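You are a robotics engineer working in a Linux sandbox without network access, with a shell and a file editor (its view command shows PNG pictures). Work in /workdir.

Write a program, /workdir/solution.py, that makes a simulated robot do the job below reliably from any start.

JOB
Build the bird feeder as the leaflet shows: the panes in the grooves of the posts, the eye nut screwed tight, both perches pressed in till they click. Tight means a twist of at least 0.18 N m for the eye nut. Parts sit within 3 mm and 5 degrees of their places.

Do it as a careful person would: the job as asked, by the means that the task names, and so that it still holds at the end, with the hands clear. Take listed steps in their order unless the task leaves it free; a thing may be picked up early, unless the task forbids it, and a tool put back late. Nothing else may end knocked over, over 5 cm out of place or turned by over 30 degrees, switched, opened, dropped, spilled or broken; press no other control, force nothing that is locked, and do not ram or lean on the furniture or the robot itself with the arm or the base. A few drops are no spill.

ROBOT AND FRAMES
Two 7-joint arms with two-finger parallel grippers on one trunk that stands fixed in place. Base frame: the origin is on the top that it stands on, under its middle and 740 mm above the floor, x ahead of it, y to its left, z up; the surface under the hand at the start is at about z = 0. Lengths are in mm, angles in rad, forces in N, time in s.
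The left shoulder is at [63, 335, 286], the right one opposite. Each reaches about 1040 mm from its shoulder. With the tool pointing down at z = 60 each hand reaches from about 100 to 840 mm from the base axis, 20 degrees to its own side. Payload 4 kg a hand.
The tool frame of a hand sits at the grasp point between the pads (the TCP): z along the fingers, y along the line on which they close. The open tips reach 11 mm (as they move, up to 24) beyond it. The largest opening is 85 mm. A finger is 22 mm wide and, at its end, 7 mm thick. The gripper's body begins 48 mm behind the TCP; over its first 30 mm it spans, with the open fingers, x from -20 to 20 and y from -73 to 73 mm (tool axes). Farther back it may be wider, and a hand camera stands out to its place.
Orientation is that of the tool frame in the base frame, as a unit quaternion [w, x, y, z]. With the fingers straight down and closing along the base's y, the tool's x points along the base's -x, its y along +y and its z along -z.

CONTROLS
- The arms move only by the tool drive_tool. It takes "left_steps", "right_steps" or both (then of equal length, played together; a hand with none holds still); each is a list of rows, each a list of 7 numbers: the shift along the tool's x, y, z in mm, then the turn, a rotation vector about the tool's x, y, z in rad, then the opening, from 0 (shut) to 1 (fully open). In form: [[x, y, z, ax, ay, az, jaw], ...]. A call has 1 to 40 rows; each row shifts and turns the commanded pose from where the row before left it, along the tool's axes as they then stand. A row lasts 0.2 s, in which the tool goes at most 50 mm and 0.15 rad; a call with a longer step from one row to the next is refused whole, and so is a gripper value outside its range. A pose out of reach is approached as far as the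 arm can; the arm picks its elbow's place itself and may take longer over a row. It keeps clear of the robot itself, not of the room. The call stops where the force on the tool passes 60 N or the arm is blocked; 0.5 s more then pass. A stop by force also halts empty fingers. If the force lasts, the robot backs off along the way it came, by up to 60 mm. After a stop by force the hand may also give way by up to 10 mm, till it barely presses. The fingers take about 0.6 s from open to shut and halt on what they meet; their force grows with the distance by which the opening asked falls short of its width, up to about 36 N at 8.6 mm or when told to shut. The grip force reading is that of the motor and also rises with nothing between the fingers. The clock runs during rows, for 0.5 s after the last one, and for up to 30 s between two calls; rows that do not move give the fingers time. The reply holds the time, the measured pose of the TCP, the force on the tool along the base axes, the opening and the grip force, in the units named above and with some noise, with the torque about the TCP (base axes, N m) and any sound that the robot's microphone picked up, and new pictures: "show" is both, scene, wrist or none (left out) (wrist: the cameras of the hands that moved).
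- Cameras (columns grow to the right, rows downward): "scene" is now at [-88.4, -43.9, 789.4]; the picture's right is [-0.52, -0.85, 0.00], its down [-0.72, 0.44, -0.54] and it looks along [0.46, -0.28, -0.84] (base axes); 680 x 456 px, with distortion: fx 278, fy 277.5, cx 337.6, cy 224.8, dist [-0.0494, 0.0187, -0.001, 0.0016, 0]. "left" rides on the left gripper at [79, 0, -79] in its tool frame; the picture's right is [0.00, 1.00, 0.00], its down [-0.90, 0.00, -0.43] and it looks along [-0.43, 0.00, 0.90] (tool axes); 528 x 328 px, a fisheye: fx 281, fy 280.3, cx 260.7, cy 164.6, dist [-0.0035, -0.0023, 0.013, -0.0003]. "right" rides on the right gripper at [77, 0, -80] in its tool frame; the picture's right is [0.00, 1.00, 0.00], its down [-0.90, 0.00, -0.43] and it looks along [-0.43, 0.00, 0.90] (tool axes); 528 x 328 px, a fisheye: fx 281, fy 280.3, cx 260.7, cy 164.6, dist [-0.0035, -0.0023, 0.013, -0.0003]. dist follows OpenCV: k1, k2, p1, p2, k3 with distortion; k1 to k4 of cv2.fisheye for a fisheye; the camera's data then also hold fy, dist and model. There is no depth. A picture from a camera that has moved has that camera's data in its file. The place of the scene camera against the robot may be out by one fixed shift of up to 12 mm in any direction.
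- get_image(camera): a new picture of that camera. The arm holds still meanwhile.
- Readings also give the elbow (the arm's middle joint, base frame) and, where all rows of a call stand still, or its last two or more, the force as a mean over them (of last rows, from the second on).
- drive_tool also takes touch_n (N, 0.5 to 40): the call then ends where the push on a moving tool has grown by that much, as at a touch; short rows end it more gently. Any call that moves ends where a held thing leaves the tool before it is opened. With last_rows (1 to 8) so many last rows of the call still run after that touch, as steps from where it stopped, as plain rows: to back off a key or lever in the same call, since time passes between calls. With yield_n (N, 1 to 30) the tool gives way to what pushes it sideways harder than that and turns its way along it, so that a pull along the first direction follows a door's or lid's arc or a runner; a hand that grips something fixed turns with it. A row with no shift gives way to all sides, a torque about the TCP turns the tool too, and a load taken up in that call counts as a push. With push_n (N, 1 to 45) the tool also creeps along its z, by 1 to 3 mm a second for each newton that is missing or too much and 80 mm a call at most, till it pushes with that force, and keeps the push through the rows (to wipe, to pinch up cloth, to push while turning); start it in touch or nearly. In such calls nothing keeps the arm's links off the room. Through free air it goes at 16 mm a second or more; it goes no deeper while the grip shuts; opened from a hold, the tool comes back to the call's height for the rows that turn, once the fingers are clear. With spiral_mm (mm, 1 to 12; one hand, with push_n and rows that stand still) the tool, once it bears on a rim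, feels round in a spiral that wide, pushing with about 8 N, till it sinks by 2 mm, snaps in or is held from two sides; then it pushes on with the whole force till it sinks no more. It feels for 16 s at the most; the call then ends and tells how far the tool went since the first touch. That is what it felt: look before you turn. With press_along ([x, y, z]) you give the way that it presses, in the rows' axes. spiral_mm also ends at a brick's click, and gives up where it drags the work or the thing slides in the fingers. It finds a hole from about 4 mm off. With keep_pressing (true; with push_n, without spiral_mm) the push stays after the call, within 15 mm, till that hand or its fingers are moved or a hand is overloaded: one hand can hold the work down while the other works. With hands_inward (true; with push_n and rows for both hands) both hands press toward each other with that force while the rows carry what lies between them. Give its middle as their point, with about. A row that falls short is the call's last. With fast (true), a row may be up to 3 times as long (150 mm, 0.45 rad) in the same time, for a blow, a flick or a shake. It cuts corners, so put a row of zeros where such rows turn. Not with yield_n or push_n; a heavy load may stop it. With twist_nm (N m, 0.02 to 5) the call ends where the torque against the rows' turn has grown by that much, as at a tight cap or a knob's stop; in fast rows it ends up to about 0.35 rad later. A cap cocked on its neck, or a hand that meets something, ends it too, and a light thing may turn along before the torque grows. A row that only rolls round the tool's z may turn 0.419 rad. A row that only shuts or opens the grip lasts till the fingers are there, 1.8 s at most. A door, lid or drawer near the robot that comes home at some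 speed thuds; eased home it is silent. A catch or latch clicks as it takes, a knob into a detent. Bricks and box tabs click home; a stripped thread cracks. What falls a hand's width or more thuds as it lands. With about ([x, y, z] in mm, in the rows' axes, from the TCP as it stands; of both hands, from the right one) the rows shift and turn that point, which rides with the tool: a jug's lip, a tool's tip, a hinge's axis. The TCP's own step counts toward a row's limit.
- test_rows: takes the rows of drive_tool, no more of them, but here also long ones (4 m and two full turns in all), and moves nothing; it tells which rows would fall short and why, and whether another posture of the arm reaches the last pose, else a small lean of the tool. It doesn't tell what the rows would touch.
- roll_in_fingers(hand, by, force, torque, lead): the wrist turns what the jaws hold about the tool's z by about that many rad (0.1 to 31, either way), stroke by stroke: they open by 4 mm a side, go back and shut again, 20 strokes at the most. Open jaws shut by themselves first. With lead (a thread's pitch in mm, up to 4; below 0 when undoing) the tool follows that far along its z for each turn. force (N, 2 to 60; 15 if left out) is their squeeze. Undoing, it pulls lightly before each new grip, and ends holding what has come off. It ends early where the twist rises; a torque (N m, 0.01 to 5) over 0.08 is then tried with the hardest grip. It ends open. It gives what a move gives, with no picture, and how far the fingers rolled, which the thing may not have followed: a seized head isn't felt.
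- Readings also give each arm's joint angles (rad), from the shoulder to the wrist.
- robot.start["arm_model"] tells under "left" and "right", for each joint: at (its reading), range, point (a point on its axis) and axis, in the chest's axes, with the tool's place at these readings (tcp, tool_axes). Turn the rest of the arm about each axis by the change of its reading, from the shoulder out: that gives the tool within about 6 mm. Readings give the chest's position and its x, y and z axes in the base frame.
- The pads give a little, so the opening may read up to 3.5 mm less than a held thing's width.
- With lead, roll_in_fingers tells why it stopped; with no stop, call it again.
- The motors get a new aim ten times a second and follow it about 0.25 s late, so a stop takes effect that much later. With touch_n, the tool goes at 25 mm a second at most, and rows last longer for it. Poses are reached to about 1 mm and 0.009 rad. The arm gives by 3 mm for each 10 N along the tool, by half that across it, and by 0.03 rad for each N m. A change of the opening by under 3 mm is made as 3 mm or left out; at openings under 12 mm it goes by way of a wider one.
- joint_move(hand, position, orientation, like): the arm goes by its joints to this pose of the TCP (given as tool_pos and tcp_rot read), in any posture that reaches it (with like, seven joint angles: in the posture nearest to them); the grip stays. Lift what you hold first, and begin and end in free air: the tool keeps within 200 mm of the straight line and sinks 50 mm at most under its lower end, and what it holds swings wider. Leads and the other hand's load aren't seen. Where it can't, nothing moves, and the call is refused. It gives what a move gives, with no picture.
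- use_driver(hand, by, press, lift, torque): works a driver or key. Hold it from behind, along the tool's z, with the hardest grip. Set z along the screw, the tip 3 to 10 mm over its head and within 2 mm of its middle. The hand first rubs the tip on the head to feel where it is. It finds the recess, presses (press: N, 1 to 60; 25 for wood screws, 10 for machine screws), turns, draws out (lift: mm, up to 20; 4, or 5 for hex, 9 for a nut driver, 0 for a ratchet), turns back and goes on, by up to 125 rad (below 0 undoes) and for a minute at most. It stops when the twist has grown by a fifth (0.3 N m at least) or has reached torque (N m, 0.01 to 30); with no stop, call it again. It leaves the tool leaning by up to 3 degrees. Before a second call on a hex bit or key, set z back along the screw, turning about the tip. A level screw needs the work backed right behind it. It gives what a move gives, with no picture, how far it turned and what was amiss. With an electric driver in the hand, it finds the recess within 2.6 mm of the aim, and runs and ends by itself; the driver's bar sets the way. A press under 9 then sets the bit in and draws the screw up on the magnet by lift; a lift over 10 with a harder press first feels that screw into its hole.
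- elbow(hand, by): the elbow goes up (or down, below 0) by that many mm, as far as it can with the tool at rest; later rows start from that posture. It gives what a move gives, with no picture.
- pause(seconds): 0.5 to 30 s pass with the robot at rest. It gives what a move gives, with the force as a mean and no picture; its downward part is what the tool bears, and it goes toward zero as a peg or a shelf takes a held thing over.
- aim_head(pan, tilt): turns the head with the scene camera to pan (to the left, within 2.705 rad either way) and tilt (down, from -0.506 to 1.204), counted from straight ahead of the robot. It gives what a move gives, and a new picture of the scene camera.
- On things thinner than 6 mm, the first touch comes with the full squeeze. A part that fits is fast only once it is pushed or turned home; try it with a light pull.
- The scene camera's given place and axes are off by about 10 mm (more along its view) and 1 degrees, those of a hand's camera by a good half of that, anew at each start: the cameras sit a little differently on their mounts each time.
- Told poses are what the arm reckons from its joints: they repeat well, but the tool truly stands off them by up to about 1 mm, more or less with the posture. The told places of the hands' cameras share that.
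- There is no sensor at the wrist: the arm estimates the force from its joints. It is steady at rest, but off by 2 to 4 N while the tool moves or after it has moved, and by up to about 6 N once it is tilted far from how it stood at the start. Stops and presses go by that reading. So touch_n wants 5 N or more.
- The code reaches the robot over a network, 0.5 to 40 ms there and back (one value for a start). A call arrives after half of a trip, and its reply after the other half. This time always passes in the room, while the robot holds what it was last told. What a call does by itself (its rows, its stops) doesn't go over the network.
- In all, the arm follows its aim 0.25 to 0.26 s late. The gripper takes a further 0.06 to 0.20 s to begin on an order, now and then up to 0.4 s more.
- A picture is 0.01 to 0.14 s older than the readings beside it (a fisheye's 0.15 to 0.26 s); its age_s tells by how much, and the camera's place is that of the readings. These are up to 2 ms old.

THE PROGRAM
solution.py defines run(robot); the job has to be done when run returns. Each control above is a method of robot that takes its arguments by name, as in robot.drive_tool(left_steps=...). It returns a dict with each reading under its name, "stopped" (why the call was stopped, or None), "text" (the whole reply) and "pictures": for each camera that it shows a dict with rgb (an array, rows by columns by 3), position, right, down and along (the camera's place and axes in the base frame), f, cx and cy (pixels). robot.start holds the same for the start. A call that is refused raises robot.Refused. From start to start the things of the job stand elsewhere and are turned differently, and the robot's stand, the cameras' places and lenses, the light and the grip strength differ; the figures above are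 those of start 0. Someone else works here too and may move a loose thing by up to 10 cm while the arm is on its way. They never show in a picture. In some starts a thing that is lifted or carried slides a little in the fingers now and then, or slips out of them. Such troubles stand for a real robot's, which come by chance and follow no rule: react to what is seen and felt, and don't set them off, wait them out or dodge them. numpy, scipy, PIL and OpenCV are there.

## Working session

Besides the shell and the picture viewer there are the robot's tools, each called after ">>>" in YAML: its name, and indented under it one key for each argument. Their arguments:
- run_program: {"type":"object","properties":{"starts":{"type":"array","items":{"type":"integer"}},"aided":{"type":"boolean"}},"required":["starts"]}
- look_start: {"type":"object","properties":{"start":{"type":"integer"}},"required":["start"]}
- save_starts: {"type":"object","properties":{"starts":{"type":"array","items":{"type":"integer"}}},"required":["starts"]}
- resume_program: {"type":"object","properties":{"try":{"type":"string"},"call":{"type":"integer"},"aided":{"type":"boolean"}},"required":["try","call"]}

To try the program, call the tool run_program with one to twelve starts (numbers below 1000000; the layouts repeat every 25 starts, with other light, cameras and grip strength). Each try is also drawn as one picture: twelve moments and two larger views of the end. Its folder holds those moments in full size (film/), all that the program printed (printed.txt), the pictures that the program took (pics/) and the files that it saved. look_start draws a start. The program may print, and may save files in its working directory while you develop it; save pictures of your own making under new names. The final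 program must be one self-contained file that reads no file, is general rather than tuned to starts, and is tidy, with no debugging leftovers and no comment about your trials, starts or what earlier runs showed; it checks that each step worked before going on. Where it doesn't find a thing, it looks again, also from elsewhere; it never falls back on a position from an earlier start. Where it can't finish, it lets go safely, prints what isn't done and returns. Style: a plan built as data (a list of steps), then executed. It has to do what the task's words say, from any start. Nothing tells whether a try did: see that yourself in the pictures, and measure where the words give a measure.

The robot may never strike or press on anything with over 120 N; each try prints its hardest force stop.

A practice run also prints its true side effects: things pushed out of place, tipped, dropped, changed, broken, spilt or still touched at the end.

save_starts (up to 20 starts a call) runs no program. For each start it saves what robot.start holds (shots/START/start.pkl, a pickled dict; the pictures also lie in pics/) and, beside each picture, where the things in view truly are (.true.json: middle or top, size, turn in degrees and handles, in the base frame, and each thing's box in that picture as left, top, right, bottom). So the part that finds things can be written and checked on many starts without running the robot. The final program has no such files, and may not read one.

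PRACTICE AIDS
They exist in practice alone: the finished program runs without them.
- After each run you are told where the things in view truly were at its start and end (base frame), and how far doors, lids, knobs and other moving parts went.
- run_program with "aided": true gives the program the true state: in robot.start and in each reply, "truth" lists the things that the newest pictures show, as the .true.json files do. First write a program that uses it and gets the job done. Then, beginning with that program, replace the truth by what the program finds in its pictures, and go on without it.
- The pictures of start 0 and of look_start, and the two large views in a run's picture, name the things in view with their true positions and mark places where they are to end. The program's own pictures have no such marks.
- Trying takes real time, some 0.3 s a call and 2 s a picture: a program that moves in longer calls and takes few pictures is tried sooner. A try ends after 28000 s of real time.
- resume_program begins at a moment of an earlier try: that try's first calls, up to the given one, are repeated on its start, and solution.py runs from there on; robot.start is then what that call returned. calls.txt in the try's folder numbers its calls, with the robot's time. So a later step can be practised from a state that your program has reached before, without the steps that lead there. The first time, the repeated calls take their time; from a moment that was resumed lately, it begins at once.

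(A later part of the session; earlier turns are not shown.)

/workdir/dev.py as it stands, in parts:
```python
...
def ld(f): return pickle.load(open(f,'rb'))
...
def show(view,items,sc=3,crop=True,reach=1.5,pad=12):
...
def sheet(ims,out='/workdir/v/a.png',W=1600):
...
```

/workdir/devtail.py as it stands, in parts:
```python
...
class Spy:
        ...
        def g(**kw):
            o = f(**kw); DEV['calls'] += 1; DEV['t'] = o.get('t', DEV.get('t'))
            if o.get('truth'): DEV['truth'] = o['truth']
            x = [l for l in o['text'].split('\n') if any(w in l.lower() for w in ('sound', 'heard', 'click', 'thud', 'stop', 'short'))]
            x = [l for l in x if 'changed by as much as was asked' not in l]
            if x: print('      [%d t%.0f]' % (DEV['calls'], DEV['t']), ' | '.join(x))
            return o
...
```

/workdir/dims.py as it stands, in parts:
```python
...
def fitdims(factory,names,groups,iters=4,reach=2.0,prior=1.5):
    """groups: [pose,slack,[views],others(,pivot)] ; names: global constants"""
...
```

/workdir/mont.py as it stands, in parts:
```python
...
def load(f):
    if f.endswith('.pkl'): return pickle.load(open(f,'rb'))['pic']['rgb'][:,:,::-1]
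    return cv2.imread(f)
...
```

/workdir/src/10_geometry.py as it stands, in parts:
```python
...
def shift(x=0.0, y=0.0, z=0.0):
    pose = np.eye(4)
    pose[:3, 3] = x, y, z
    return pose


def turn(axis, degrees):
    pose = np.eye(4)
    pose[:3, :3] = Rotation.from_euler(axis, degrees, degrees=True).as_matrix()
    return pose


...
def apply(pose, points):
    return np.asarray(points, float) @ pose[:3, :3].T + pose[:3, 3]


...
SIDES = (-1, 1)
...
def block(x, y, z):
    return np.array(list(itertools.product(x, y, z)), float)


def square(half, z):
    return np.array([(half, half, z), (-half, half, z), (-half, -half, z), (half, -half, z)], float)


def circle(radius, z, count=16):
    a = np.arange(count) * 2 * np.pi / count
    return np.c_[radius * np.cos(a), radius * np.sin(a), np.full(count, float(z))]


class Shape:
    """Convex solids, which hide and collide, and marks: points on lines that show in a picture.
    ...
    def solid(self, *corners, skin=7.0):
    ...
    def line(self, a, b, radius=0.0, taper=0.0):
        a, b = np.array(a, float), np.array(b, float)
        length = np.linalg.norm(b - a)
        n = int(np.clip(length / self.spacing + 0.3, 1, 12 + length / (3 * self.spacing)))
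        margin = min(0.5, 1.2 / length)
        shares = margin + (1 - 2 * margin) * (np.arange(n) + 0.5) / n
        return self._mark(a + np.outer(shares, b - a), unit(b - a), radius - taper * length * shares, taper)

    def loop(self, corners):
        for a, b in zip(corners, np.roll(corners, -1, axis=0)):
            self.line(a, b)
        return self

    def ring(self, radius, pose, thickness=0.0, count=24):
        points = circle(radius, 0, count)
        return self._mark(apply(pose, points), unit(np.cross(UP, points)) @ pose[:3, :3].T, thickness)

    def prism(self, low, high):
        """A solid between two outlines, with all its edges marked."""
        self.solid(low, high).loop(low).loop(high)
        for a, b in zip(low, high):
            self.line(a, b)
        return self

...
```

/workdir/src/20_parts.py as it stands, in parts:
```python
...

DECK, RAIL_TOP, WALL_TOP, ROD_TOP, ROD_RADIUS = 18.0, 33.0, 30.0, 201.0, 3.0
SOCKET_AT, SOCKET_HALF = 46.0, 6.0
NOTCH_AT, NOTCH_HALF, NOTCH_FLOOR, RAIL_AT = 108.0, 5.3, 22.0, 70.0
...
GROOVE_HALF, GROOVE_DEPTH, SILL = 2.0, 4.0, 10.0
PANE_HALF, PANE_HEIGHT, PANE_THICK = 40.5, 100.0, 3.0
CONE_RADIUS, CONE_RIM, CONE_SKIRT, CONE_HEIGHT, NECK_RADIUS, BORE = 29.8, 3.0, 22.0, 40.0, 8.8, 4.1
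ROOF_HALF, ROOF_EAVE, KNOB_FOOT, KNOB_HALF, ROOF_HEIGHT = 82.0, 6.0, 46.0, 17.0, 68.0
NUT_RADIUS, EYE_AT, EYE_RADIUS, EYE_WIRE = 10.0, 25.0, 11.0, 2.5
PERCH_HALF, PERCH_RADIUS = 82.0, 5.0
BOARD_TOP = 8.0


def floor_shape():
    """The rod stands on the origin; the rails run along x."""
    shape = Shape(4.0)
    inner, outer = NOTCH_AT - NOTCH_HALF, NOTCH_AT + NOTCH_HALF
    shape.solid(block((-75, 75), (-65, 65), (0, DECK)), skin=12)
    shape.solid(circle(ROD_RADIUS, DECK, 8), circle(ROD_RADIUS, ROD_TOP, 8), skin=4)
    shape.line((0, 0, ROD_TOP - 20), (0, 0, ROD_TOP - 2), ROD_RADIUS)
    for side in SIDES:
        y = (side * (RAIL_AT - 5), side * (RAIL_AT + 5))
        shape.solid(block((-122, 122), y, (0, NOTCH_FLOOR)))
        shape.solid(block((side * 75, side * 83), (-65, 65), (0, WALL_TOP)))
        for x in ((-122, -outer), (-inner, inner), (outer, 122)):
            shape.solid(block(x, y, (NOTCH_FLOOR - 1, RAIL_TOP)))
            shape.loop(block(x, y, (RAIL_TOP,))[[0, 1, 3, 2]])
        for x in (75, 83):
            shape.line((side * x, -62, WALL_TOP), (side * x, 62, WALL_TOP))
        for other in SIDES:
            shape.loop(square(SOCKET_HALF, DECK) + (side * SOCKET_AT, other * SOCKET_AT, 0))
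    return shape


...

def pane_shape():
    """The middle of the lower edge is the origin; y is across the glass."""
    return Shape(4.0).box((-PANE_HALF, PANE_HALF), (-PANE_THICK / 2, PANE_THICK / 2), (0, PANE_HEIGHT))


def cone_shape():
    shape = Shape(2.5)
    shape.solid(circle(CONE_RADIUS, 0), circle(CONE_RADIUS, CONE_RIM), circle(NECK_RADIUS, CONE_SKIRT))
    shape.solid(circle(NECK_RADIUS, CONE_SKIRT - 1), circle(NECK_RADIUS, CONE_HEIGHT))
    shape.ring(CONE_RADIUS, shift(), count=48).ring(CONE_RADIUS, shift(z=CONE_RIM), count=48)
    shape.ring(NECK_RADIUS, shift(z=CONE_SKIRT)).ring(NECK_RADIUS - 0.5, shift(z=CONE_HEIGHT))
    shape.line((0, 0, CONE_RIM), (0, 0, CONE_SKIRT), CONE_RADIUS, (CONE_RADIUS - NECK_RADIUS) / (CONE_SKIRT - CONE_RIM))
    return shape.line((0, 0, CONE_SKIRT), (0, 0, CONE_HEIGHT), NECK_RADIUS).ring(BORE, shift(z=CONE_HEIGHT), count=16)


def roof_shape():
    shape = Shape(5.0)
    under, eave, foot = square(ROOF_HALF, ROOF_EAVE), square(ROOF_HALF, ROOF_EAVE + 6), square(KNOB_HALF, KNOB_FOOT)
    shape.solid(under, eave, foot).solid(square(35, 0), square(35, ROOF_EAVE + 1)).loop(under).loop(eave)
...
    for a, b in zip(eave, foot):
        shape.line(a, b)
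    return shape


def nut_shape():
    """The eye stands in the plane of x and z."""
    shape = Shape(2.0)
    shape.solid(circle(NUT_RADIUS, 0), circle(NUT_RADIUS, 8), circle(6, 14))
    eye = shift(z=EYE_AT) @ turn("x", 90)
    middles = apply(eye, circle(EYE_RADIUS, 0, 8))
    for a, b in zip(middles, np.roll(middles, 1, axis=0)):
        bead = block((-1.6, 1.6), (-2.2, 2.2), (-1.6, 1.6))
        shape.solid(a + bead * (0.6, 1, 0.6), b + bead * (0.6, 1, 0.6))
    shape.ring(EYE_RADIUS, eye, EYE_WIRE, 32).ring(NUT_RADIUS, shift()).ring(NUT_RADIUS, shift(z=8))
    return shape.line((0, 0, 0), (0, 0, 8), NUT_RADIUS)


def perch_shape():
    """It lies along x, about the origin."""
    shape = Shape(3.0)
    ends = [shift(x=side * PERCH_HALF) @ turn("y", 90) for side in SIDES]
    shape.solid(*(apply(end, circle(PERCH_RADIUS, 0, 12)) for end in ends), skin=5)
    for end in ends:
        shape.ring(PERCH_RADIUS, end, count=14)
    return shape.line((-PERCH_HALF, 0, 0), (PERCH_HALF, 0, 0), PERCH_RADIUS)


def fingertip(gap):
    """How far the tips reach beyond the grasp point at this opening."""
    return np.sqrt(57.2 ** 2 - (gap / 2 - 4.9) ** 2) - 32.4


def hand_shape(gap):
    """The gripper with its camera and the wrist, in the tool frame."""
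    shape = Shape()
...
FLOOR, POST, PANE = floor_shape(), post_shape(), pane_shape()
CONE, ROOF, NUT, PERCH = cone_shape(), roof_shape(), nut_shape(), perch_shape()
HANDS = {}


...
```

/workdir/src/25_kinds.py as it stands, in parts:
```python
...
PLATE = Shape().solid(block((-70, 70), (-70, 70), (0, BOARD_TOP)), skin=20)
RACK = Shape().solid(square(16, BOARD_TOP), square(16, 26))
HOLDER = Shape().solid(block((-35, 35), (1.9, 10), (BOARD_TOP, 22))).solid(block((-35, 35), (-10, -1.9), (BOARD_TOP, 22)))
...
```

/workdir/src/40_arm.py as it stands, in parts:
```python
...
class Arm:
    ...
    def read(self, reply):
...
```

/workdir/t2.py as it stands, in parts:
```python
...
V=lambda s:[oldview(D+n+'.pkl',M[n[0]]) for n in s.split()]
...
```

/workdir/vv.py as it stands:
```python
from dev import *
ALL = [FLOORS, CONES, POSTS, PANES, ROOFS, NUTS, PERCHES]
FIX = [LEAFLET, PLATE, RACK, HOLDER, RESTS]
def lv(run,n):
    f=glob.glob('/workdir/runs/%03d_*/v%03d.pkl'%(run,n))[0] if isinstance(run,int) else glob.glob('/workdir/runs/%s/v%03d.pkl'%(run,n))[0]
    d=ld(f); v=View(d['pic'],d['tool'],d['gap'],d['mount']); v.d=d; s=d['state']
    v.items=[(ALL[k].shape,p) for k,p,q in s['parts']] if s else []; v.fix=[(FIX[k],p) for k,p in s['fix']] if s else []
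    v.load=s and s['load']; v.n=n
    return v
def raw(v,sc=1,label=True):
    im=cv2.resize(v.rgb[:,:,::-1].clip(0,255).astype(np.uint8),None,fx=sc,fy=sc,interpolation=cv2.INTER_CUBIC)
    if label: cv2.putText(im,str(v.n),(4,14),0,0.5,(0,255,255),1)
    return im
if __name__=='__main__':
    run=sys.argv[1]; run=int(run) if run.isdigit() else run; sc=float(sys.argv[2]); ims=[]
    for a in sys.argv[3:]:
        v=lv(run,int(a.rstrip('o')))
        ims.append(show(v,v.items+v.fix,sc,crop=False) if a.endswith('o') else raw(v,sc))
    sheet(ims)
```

View /workdir/v/a.png

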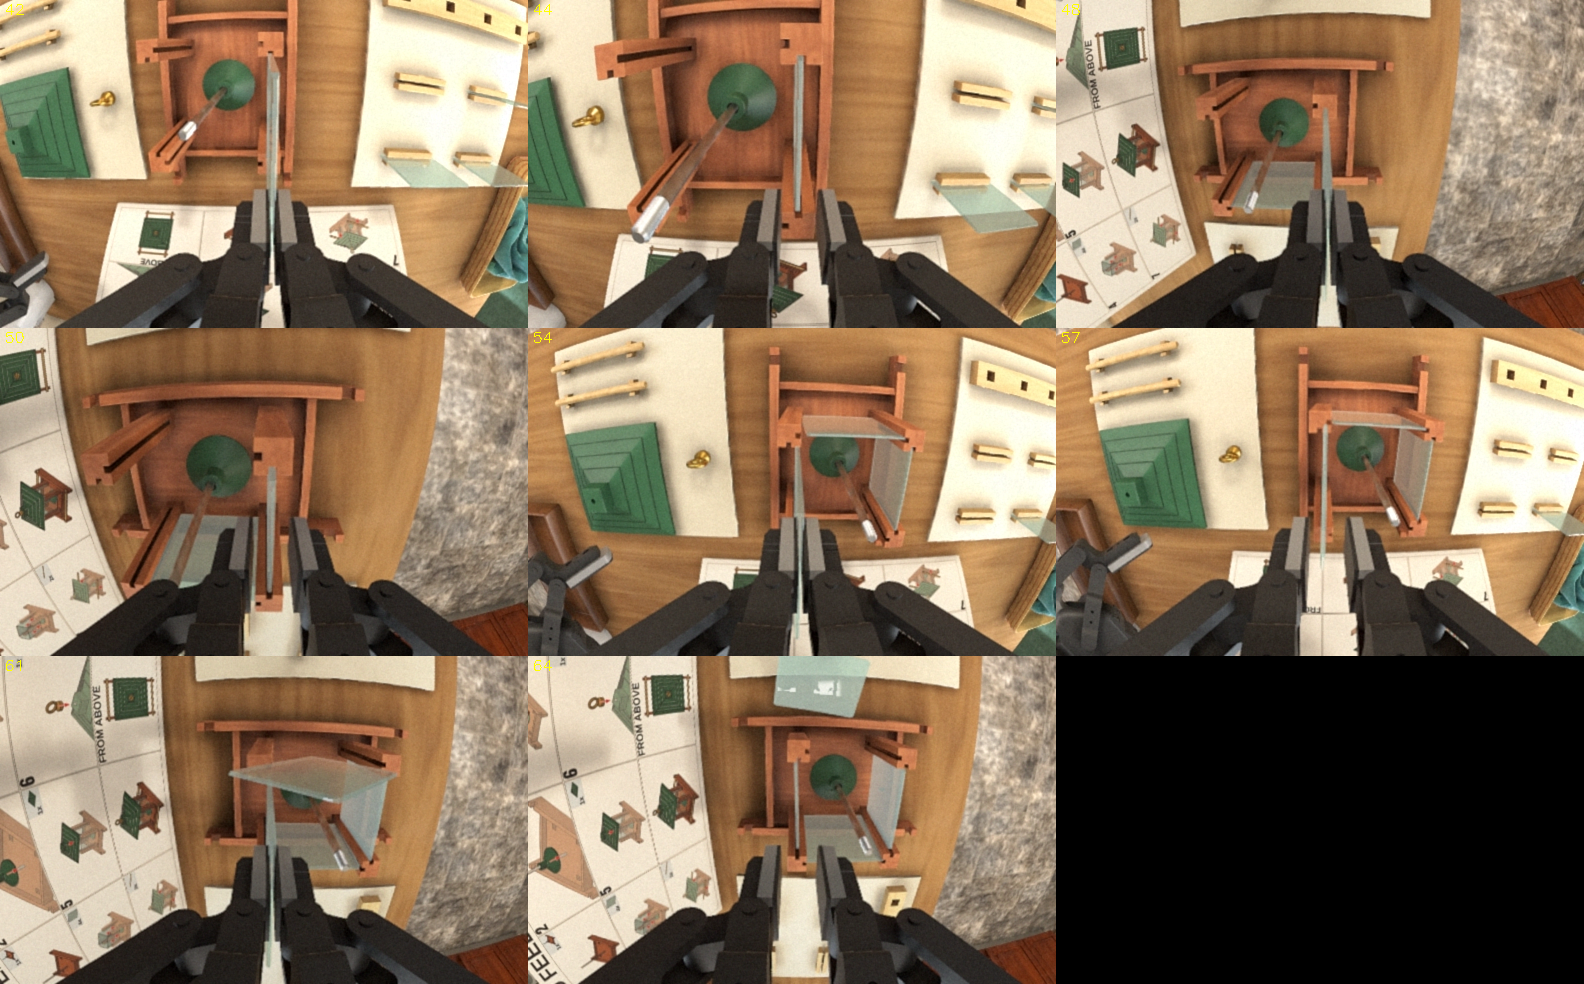

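```bash
cd /workdir && grep -A6 "STEP 10" runs/010_start2/printed.txt | cut -c1-170; python3 - <<'E'
from vv import *
R='010_start2'
ims=[]
for n in (45,46,47,48,41,42):
    v=lv(R,n); x0,y0,x1,y1=235,40,305,300; sc=3
    ims.append(raw(v,sc,False)[y0*sc:y1*sc,x0*sc:x1*sc])
for n in (49,43):
    v=lv(R,n); x0,y0,x1,y1=170,90,370,328; sc=3
    ims.append(raw(v,sc,False)[y0*sc:y1*sc,x0*sc:x1*sc])
sheet(ims,W=1300)
E
```

```text
STEP 10 build_in pane 1 after call 155 t 290.1 cpu 7
   grip 5.533481856962613 [-22.   0. 110.] [180.   0. 180.] [ 425.37 -467.1   117.92] [177.   0. -92.] [ 557.27 -191.38  138.17] [179.9  -0.1  89.5]
   fit pane v[45] share 0.96 moved [-1.24 -0.85 -0.23] [-0.46 -0.33  0.3 ] -> [ 421.18 -446.18    7.79] [ 2.5 -0.3 88.3]
   fit pane v[46] share 0.94 moved [-0.75  0.19 -0.06] [-0.1   0.55  0.26] -> [ 420.97 -446.93    7.74] [ 2.4  0.2 88.6]
   fit pane v[47] share 0.95 moved [3.12 0.29 0.21] [ 0.19 -1.45  0.05] -> [ 420.67 -443.6    42.65] [ 2.6 -1.3 88.5]
   fit pane v[48] share 0.84 moved [-7.58  0.33 -1.94] [ 0.24  3.03 -0.18] -> [ 557.74 -206.23  141.08] [  0.2   3.  -90.6]
   fit floor v[48] share 0.95 moved [-0.11 -0.18  0.08] [-0.01  0.1  -0.02] -> [ 511.24 -212.88    0.11] [ 0.1 -0.  -0.5]
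```

View /workdir/v/a.png

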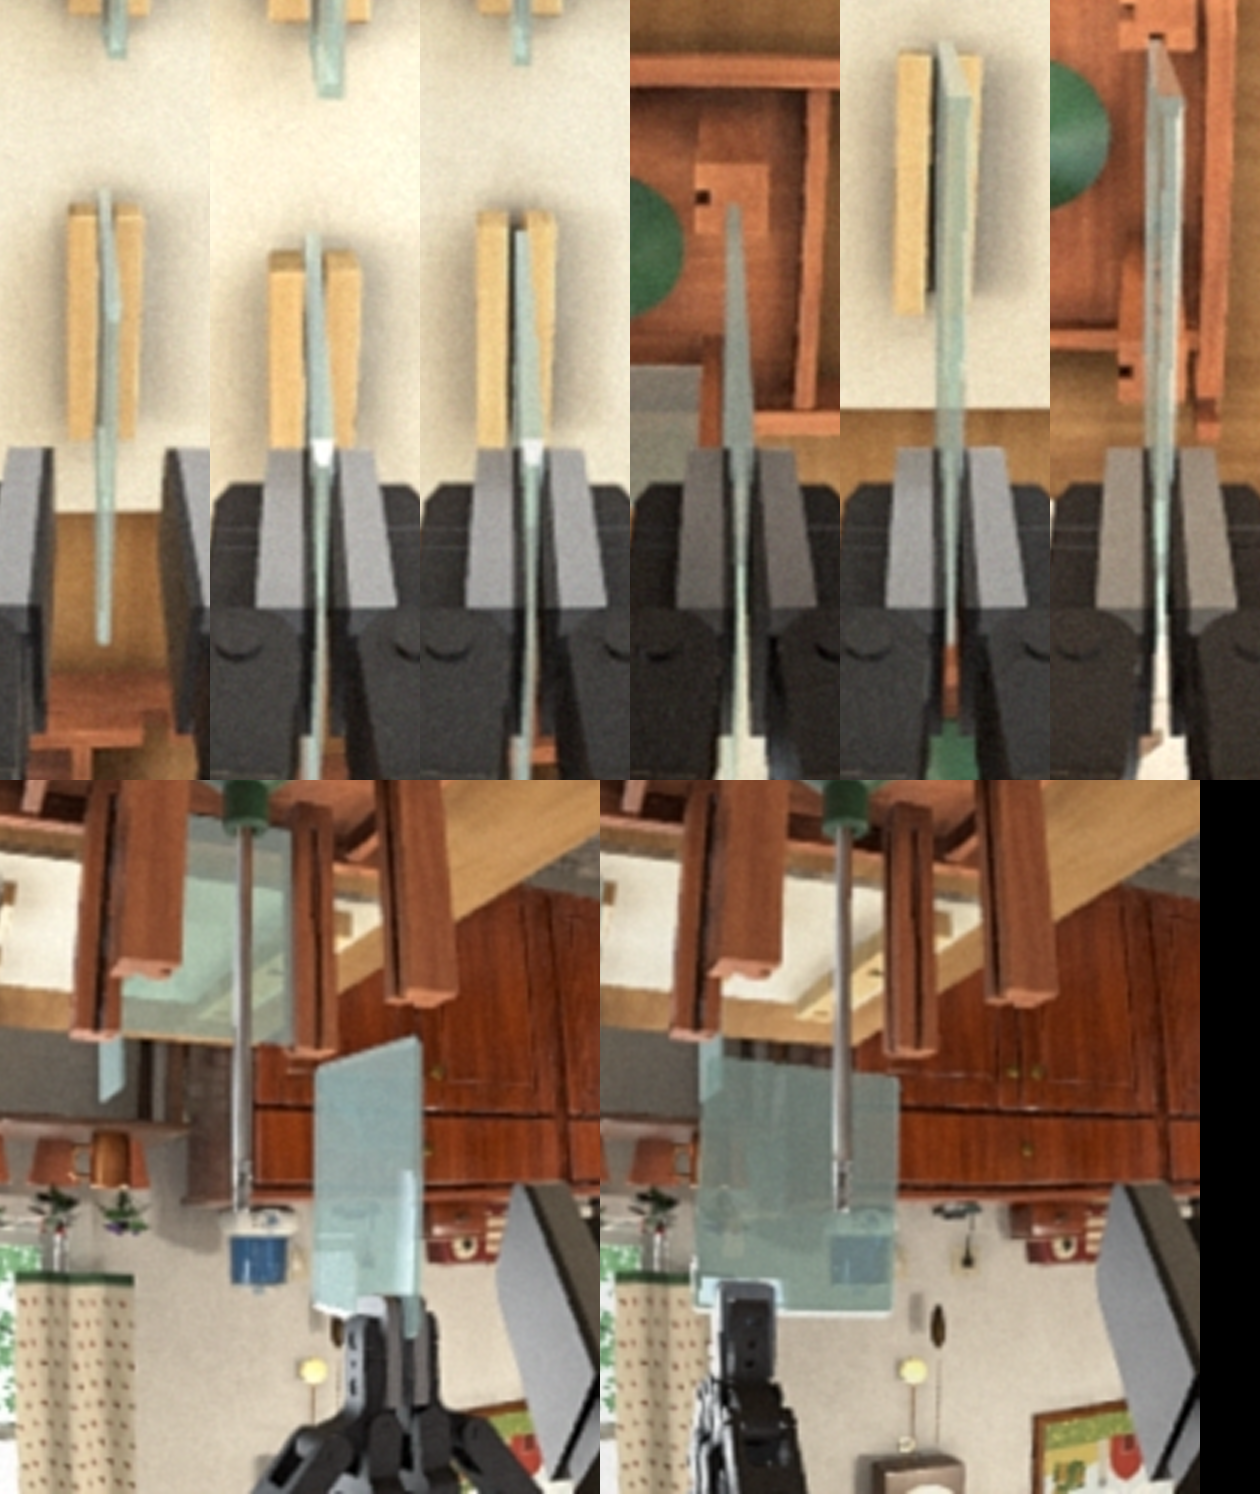

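```bash
cd /workdir
python3 - <<'E'
from vv import *
R='010_start2'
ims=[]
for n,box,sc in ((64,(235,0,350,70),6),(43,(195,170,275,270),6),(55,(130,150,330,300),4),(40,(245,30,295,110),7),(44,(235,10,310,90),7),(57,(230,70,310,130),7)):
    v=lv(R,n); x0,y0,x1,y1=box
    ims.append(raw(v,sc,False)[y0*sc:y1*sc,x0*sc:x1*sc])
sheet(ims,W=1500)
E
```

```text
(no output)
```

View /workdir/v/a.png

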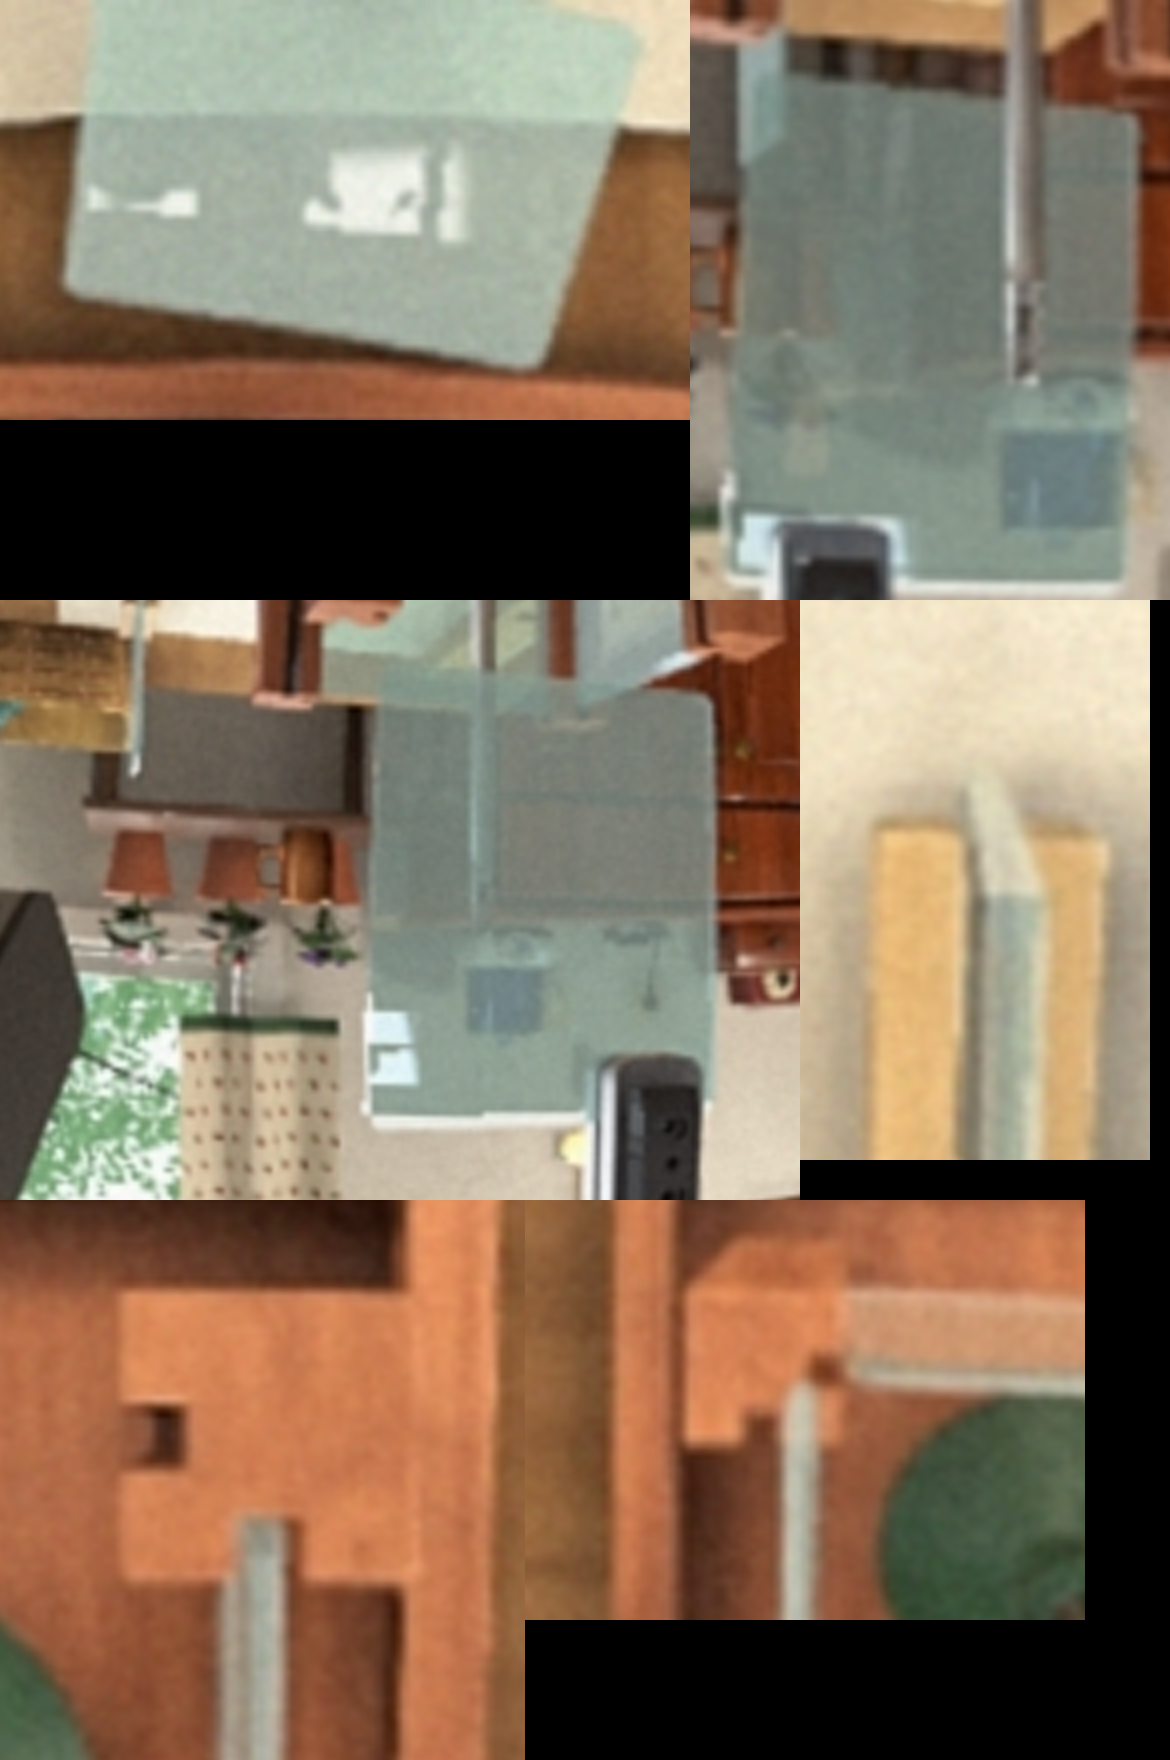

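```bash
cd /workdir && python3 - <<'E'
s=open('src/20_parts.py').read()
a=s.index('DECK, RAIL_TOP'); b=s.index('def floor_shape')
s=s[:a]+'''DECK, RAIL_TOP, WALL_TOP, ROD_TOP, ROD_RADIUS = 18.0, 33.0, 30.0, 201.0, 3.0
SOCKET_AT, SOCKET_HALF = 46.0, 6.0
NOTCH_AT, NOTCH_HALF, NOTCH_FLOOR, RAIL_AT = 108.0, 5.3, 22.0, 70.0
POST_LENGTH, POST_HALF, TENON, TENON_HALF = 131.0, 8.95, 16.0, 5.7
GROOVE_HALF, GROOVE_DEPTH, SILL = 2.0, 4.0, 12.0
PANE_HALF, PANE_HEIGHT, PANE_THICK, BEVEL = 40.5, 100.0, 3.0, 2.0
CONE_RADIUS, CONE_RIM, CONE_SKIRT, CONE_HEIGHT, NECK_RADIUS, BORE = 29.9, 3.0, 22.0, 40.0, 8.8, 4.2
ROOF_HALF, ROOF_RIM, ROOF_EAVE, RIM_OUT, RIM_IN = 82.0, 6.0, 12.0, 62.0, 56.0
KNOB_FOOT, KNOB_HALF, ROOF_HEIGHT = 46.0, 17.0, 68.0
NUT_RADIUS, NUT_BASE, NUT_NECK, EYE_AT, EYE_RADIUS, EYE_WIRE = 10.0, 8.0, 14.0, 25.0, 11.0, 2.5
PERCH_HALF, PERCH_RADIUS = 82.0, 5.0
BOARD_X, BOARD_Y, BOARD_TOP = 150.0, 135.0, 8.0
RACK_AT, RACK_HALF, RACK_LONG, RACK_TOP, RACK_PITCH = 103.0, 16.0, 120.0, 26.0, 65.0
SLOTS_NEAR, SLOTS_FAR, SLOTS_APART, SLOT_HALF, BAR_HALF, BAR_OUT, BAR_TOP = -100.0, 0.0, 62.0, 1.9, 35.0, 10.0, 22.0
RESTS_NEAR, RESTS_FAR, RESTS_LEFT, RESTS_RIGHT, REST_TOP = 71.0, 121.0, 107.0, -17.0, 21.0


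'''+s[b:]
a=s.index('def pane_shape'); b=s.index('def cone_shape')
s=s[:a]+'''def pane_shape():
    """The middle of the bevelled lower edge is the origin; y is across the glass."""
    shape = Shape(4.0)
    w, t = PANE_HALF, PANE_THICK / 2
    foot = block((BEVEL - w, w - BEVEL), (-0.5, 0.5), (0,))
    shape.solid(foot, block((-w, w), (-t, t), (BEVEL, PANE_HEIGHT))).loop(foot[[0, 1, 3, 2]])
    shape.loop(block((-w, w), (-t, t), (PANE_HEIGHT,))[[0, 1, 3, 2]])
    for x, y in itertools.product(SIDES, SIDES):
        shape.line((x * w, y * t, BEVEL), (x * w, y * t, PANE_HEIGHT))
    return shape


'''+s[b:]
a=s.index('def roof_shape'); b=s.index('def perch_shape')
s=s[:a]+'''def roof_shape():
    """A rim under the eaves goes round the posts."""
    shape = Shape(5.0)
    under, eave, foot = square(ROOF_HALF, ROOF_RIM), square(ROOF_HALF, ROOF_EAVE), square(KNOB_HALF, KNOB_FOOT)
    shape.solid(under, eave, foot).solid(square(RIM_OUT, 0), square(RIM_OUT, ROOF_RIM + 1), skin=12)
    shape.loop(under).loop(eave).loop(square(RIM_OUT, 0)).loop(square(RIM_IN, 0))
    shape.prism(foot, square(KNOB_HALF, ROOF_HEIGHT - 2)).ring(3.4, shift(z=ROOF_HEIGHT), count=12)
    for a, b in zip(eave, foot):
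        shape.line(a, b)
    return shape


def nut_shape():
    """The eye stands in the plane of x and z."""
    shape = Shape(2.0)
    shape.solid(circle(NUT_RADIUS, 0), circle(NUT_RADIUS, NUT_BASE), circle(6, NUT_NECK))
    eye = shift(z=EYE_AT) @ turn("x", 90)
    middles = apply(eye, circle(EYE_RADIUS, 0, 8))
    for a, b in zip(middles, np.roll(middles, 1, axis=0)):
        bead = block((-1, 1), (-2.2, 2.2), (-1, 1))
        shape.solid(a + bead, b + bead)
    shape.ring(EYE_RADIUS, eye, EYE_WIRE, 32).ring(NUT_RADIUS, shift()).ring(NUT_RADIUS, shift(z=NUT_BASE))
    return shape.line((0, 0, 0), (0, 0, NUT_BASE), NUT_RADIUS)


def board_shape():
    corners = block((-BOARD_X, BOARD_X), (-BOARD_Y, BOARD_Y), (0, BOARD_TOP))
    return Shape(5.0).solid(corners, skin=18).loop(corners[[1, 3, 7, 5]])


def stand_on(shape, x, y, top):
    """Adds a block to a board, with the edges of its top marked."""
    corners = block(x, y, (BOARD_TOP - 1, top))
    return shape.solid(corners).loop(corners[[1, 3, 7, 5]])


def rack_holes():
    return [(RACK_AT, RACK_PITCH * k) for k in (-1.5, -0.5, 0.5, 1.5)]


def pane_slots():
    return list(itertools.product((SLOTS_NEAR, SLOTS_FAR), (-SLOTS_APART, SLOTS_APART)))


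def rack_shape():
    """The board with the rack of posts and the slots for the panes."""
    shape = stand_on(board_shape(), (RACK_AT - RACK_HALF, RACK_AT + RACK_HALF), (-RACK_LONG, RACK_LONG), RACK_TOP)
    for x, y in rack_holes():
        shape.loop(square(SOCKET_HALF, RACK_TOP) + (x, y, 0))
    for (x, y), side in itertools.product(pane_slots(), SIDES):
        stand_on(shape, (x + side * SLOT_HALF, x + side * BAR_OUT), (y - BAR_HALF, y + BAR_HALF), BAR_TOP)
    return shape


def tray_shape():
    """The board with the rests for the perches."""
    shape = board_shape()
    for x, y in itertools.product((RESTS_NEAR, RESTS_FAR), (RESTS_LEFT, RESTS_RIGHT)):
        shape.solid(block((x - 10, x + 10), (y - 4, y + 4), (BOARD_TOP - 1, REST_TOP)))
    return shape


'''+s[b:]
s=s.replace("CONE, ROOF, NUT, PERCH = cone_shape(), roof_shape(), nut_shape(), perch_shape()\n","CONE, ROOF, NUT, PERCH = cone_shape(), roof_shape(), nut_shape(), perch_shape()\nRACK, TRAY = rack_shape(), tray_shape()\n")
open('src/20_parts.py','w').write(s)
s=open('src/25_kinds.py').read().replace("RACK = Shape()","RACK0 = Shape()"); open('src/25_kinds.py','w').write(s)
s=open('vv.py').read().replace("PLATE, RACK,","PLATE, RACK0,"); open('vv.py','w').write(s)
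E
cat > t4.py <<'E'
from dims import *
from t2 import V
RV=V(' '.join('R%02d'%i for i in range(0,16)))
s=ld('shots/0/start.pkl')
import json
def tp(t):
    x,y,z=t['centre']
    if 'pane' in t['name']: return (PANE,shift(x,y,z)@turn('z',t['yaw'])@turn('x',3)@shift(z=-50))
    return (POST,shift(x,y,10)@turn('z',t['yaw']))
O=[tp(t) for t in json.load(open('shots/0/pics/000_scene.true.json'))['things'] if 'pane' in t['name'] or 'post' in t['name']]
B=shift(526,-494,0)@turn('z',5)
w=lv(9,39)
gs=[[B,(3,3,0,0,0,1),RV,O],[B,(3,3,0,0,0,1),[w],[o for o in O if o[0] is PANE]]]
sh=fitdims(rack_shape,'BOARD_X BOARD_Y RACK_AT RACK_HALF RACK_LONG RACK_TOP RACK_PITCH SLOTS_NEAR SLOTS_FAR SLOTS_APART SLOT_HALF BAR_HALF BAR_OUT BAR_TOP'.split(),gs,reach=3)
ims=[show(RV[1],[(sh,gs[0][0])]+O,2.5),show(w,[(sh,gs[1][0])],2.5)]
gs=[[o[1],(2,2,.2,1,.1,1),RV,[p for p in O if p is not o]+[(sh,gs[0][0])]] for o in O if o[0] is PANE]
fitdims(pane_shape,'PANE_HALF PANE_THICK'.split(),gs)
LV=V('L12 L13 L14 L15 L16 L17 L18 L19 L20 L21 L22 L23 L24 L25 L26 L27 L28')
gs=[[shift(502,-20,8)@turn('z',89),(2,2,0,0,0,2),LV,[(ROOF,shift(474,121,8)@turn('z',89)),(CONE,shift(637,-11,8))]]]
sh=fitdims(nut_shape,'NUT_RADIUS NUT_BASE EYE_AT EYE_RADIUS EYE_WIRE'.split(),gs)
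ims+=[show(v,[(sh,gs[0][0])],5) for v in V('L14 L23')]
gs=[]
for n in (68,69):
    v=lv(11,n); gs.append([v.items[v.load][1],(8,8,8,2,2,2),[v],[]])
sh=fitdims(roof_shape,'RIM_OUT RIM_IN'.split(),gs,reach=4)
ims+=[show(g[2][0],[(sh,g[0])],3) for g in gs]
sheet(ims)
E
python3 t4.py
```

```text
BOARD_X=149.71(0.05) BOARD_Y=134.49(0.05) RACK_AT=104.82(0.07) RACK_HALF=15.98(0.05) RACK_LONG=119.75(0.09) RACK_TOP=25.42(0.12) RACK_PITCH=65.20(0.23) SLOTS_NEAR=-99.93(0.07) SLOTS_FAR=0.07(0.07) SLOTS_APART=62.02(0.06) SLOT_HALF=2.54(0.07) BAR_HALF=34.81(0.06) BAR_OUT=10.18(0.04) BAR_TOP=23.82(0.08) rms 0.30 [0.96 0.95 0.96 0.96 0.96 0.99 0.98 0.99 0.98 0.95 0.92 0.95 0.98 0.98 0.93 0.97 0.97]
   [ 524.85 -494.14   -0.  ] rpy [-0.    0.    5.36]
   [ 525.2  -494.97    0.  ] rpy [-0.    0.    5.42]
PANE_HALF=40.49(0.04) PANE_THICK=2.63(0.06) rms 0.40 [0.74 0.64 0.94 0.77 1.   0.53 0.78 0.84 0.63 0.55 0.67 0.79 0.74 0.65 0.91 0.74 0.69 0.83 0.84 0.77 0.61 0.94 0.65 0.82 0.87 0.73 0.71 0.76 0.77 0.67 0.74 0.78 0.64
 0.6  0.8  0.76 0.88 0.58 0.81 0.86 0.88 0.73 0.68 0.7  0.72 0.5  0.65 0.73 0.77 0.83 0.66 0.78 0.83 0.65]
   [ 419.15 -441.69    7.8 ] rpy [ 2.99 -0.04 95.62]
   [ 430.68 -565.17    7.79] rpy [ 3.1   0.02 95.4 ]
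   [ 519.06 -432.29    7.5 ] rpy [ 2.53  0.04 95.49]
   [ 530.56 -555.72    7.45] rpy [ 2.72 -0.   95.45]
NUT_RADIUS=9.72(0.06) NUT_BASE=8.25(0.12) EYE_AT=25.12(0.11) EYE_RADIUS=10.77(0.07) EYE_WIRE=2.64(0.05) rms 0.40 [0.92 0.94 0.84 0.74 0.95 0.94 0.8  0.76 0.96 0.92 0.68 0.81 0.79]
   [501.97 -19.48   8.  ] rpy [ 0.    0.   89.42]
RIM_OUT=61.79(0.14) RIM_IN=57.78(0.18) rms 0.38 [0.6  0.72]
   [491.14   4.63 246.7 ] rpy [-50.44   0.56 179.3 ]
   [493.06  -0.3  246.05] rpy [-50.91   0.33 179.6 ]
```

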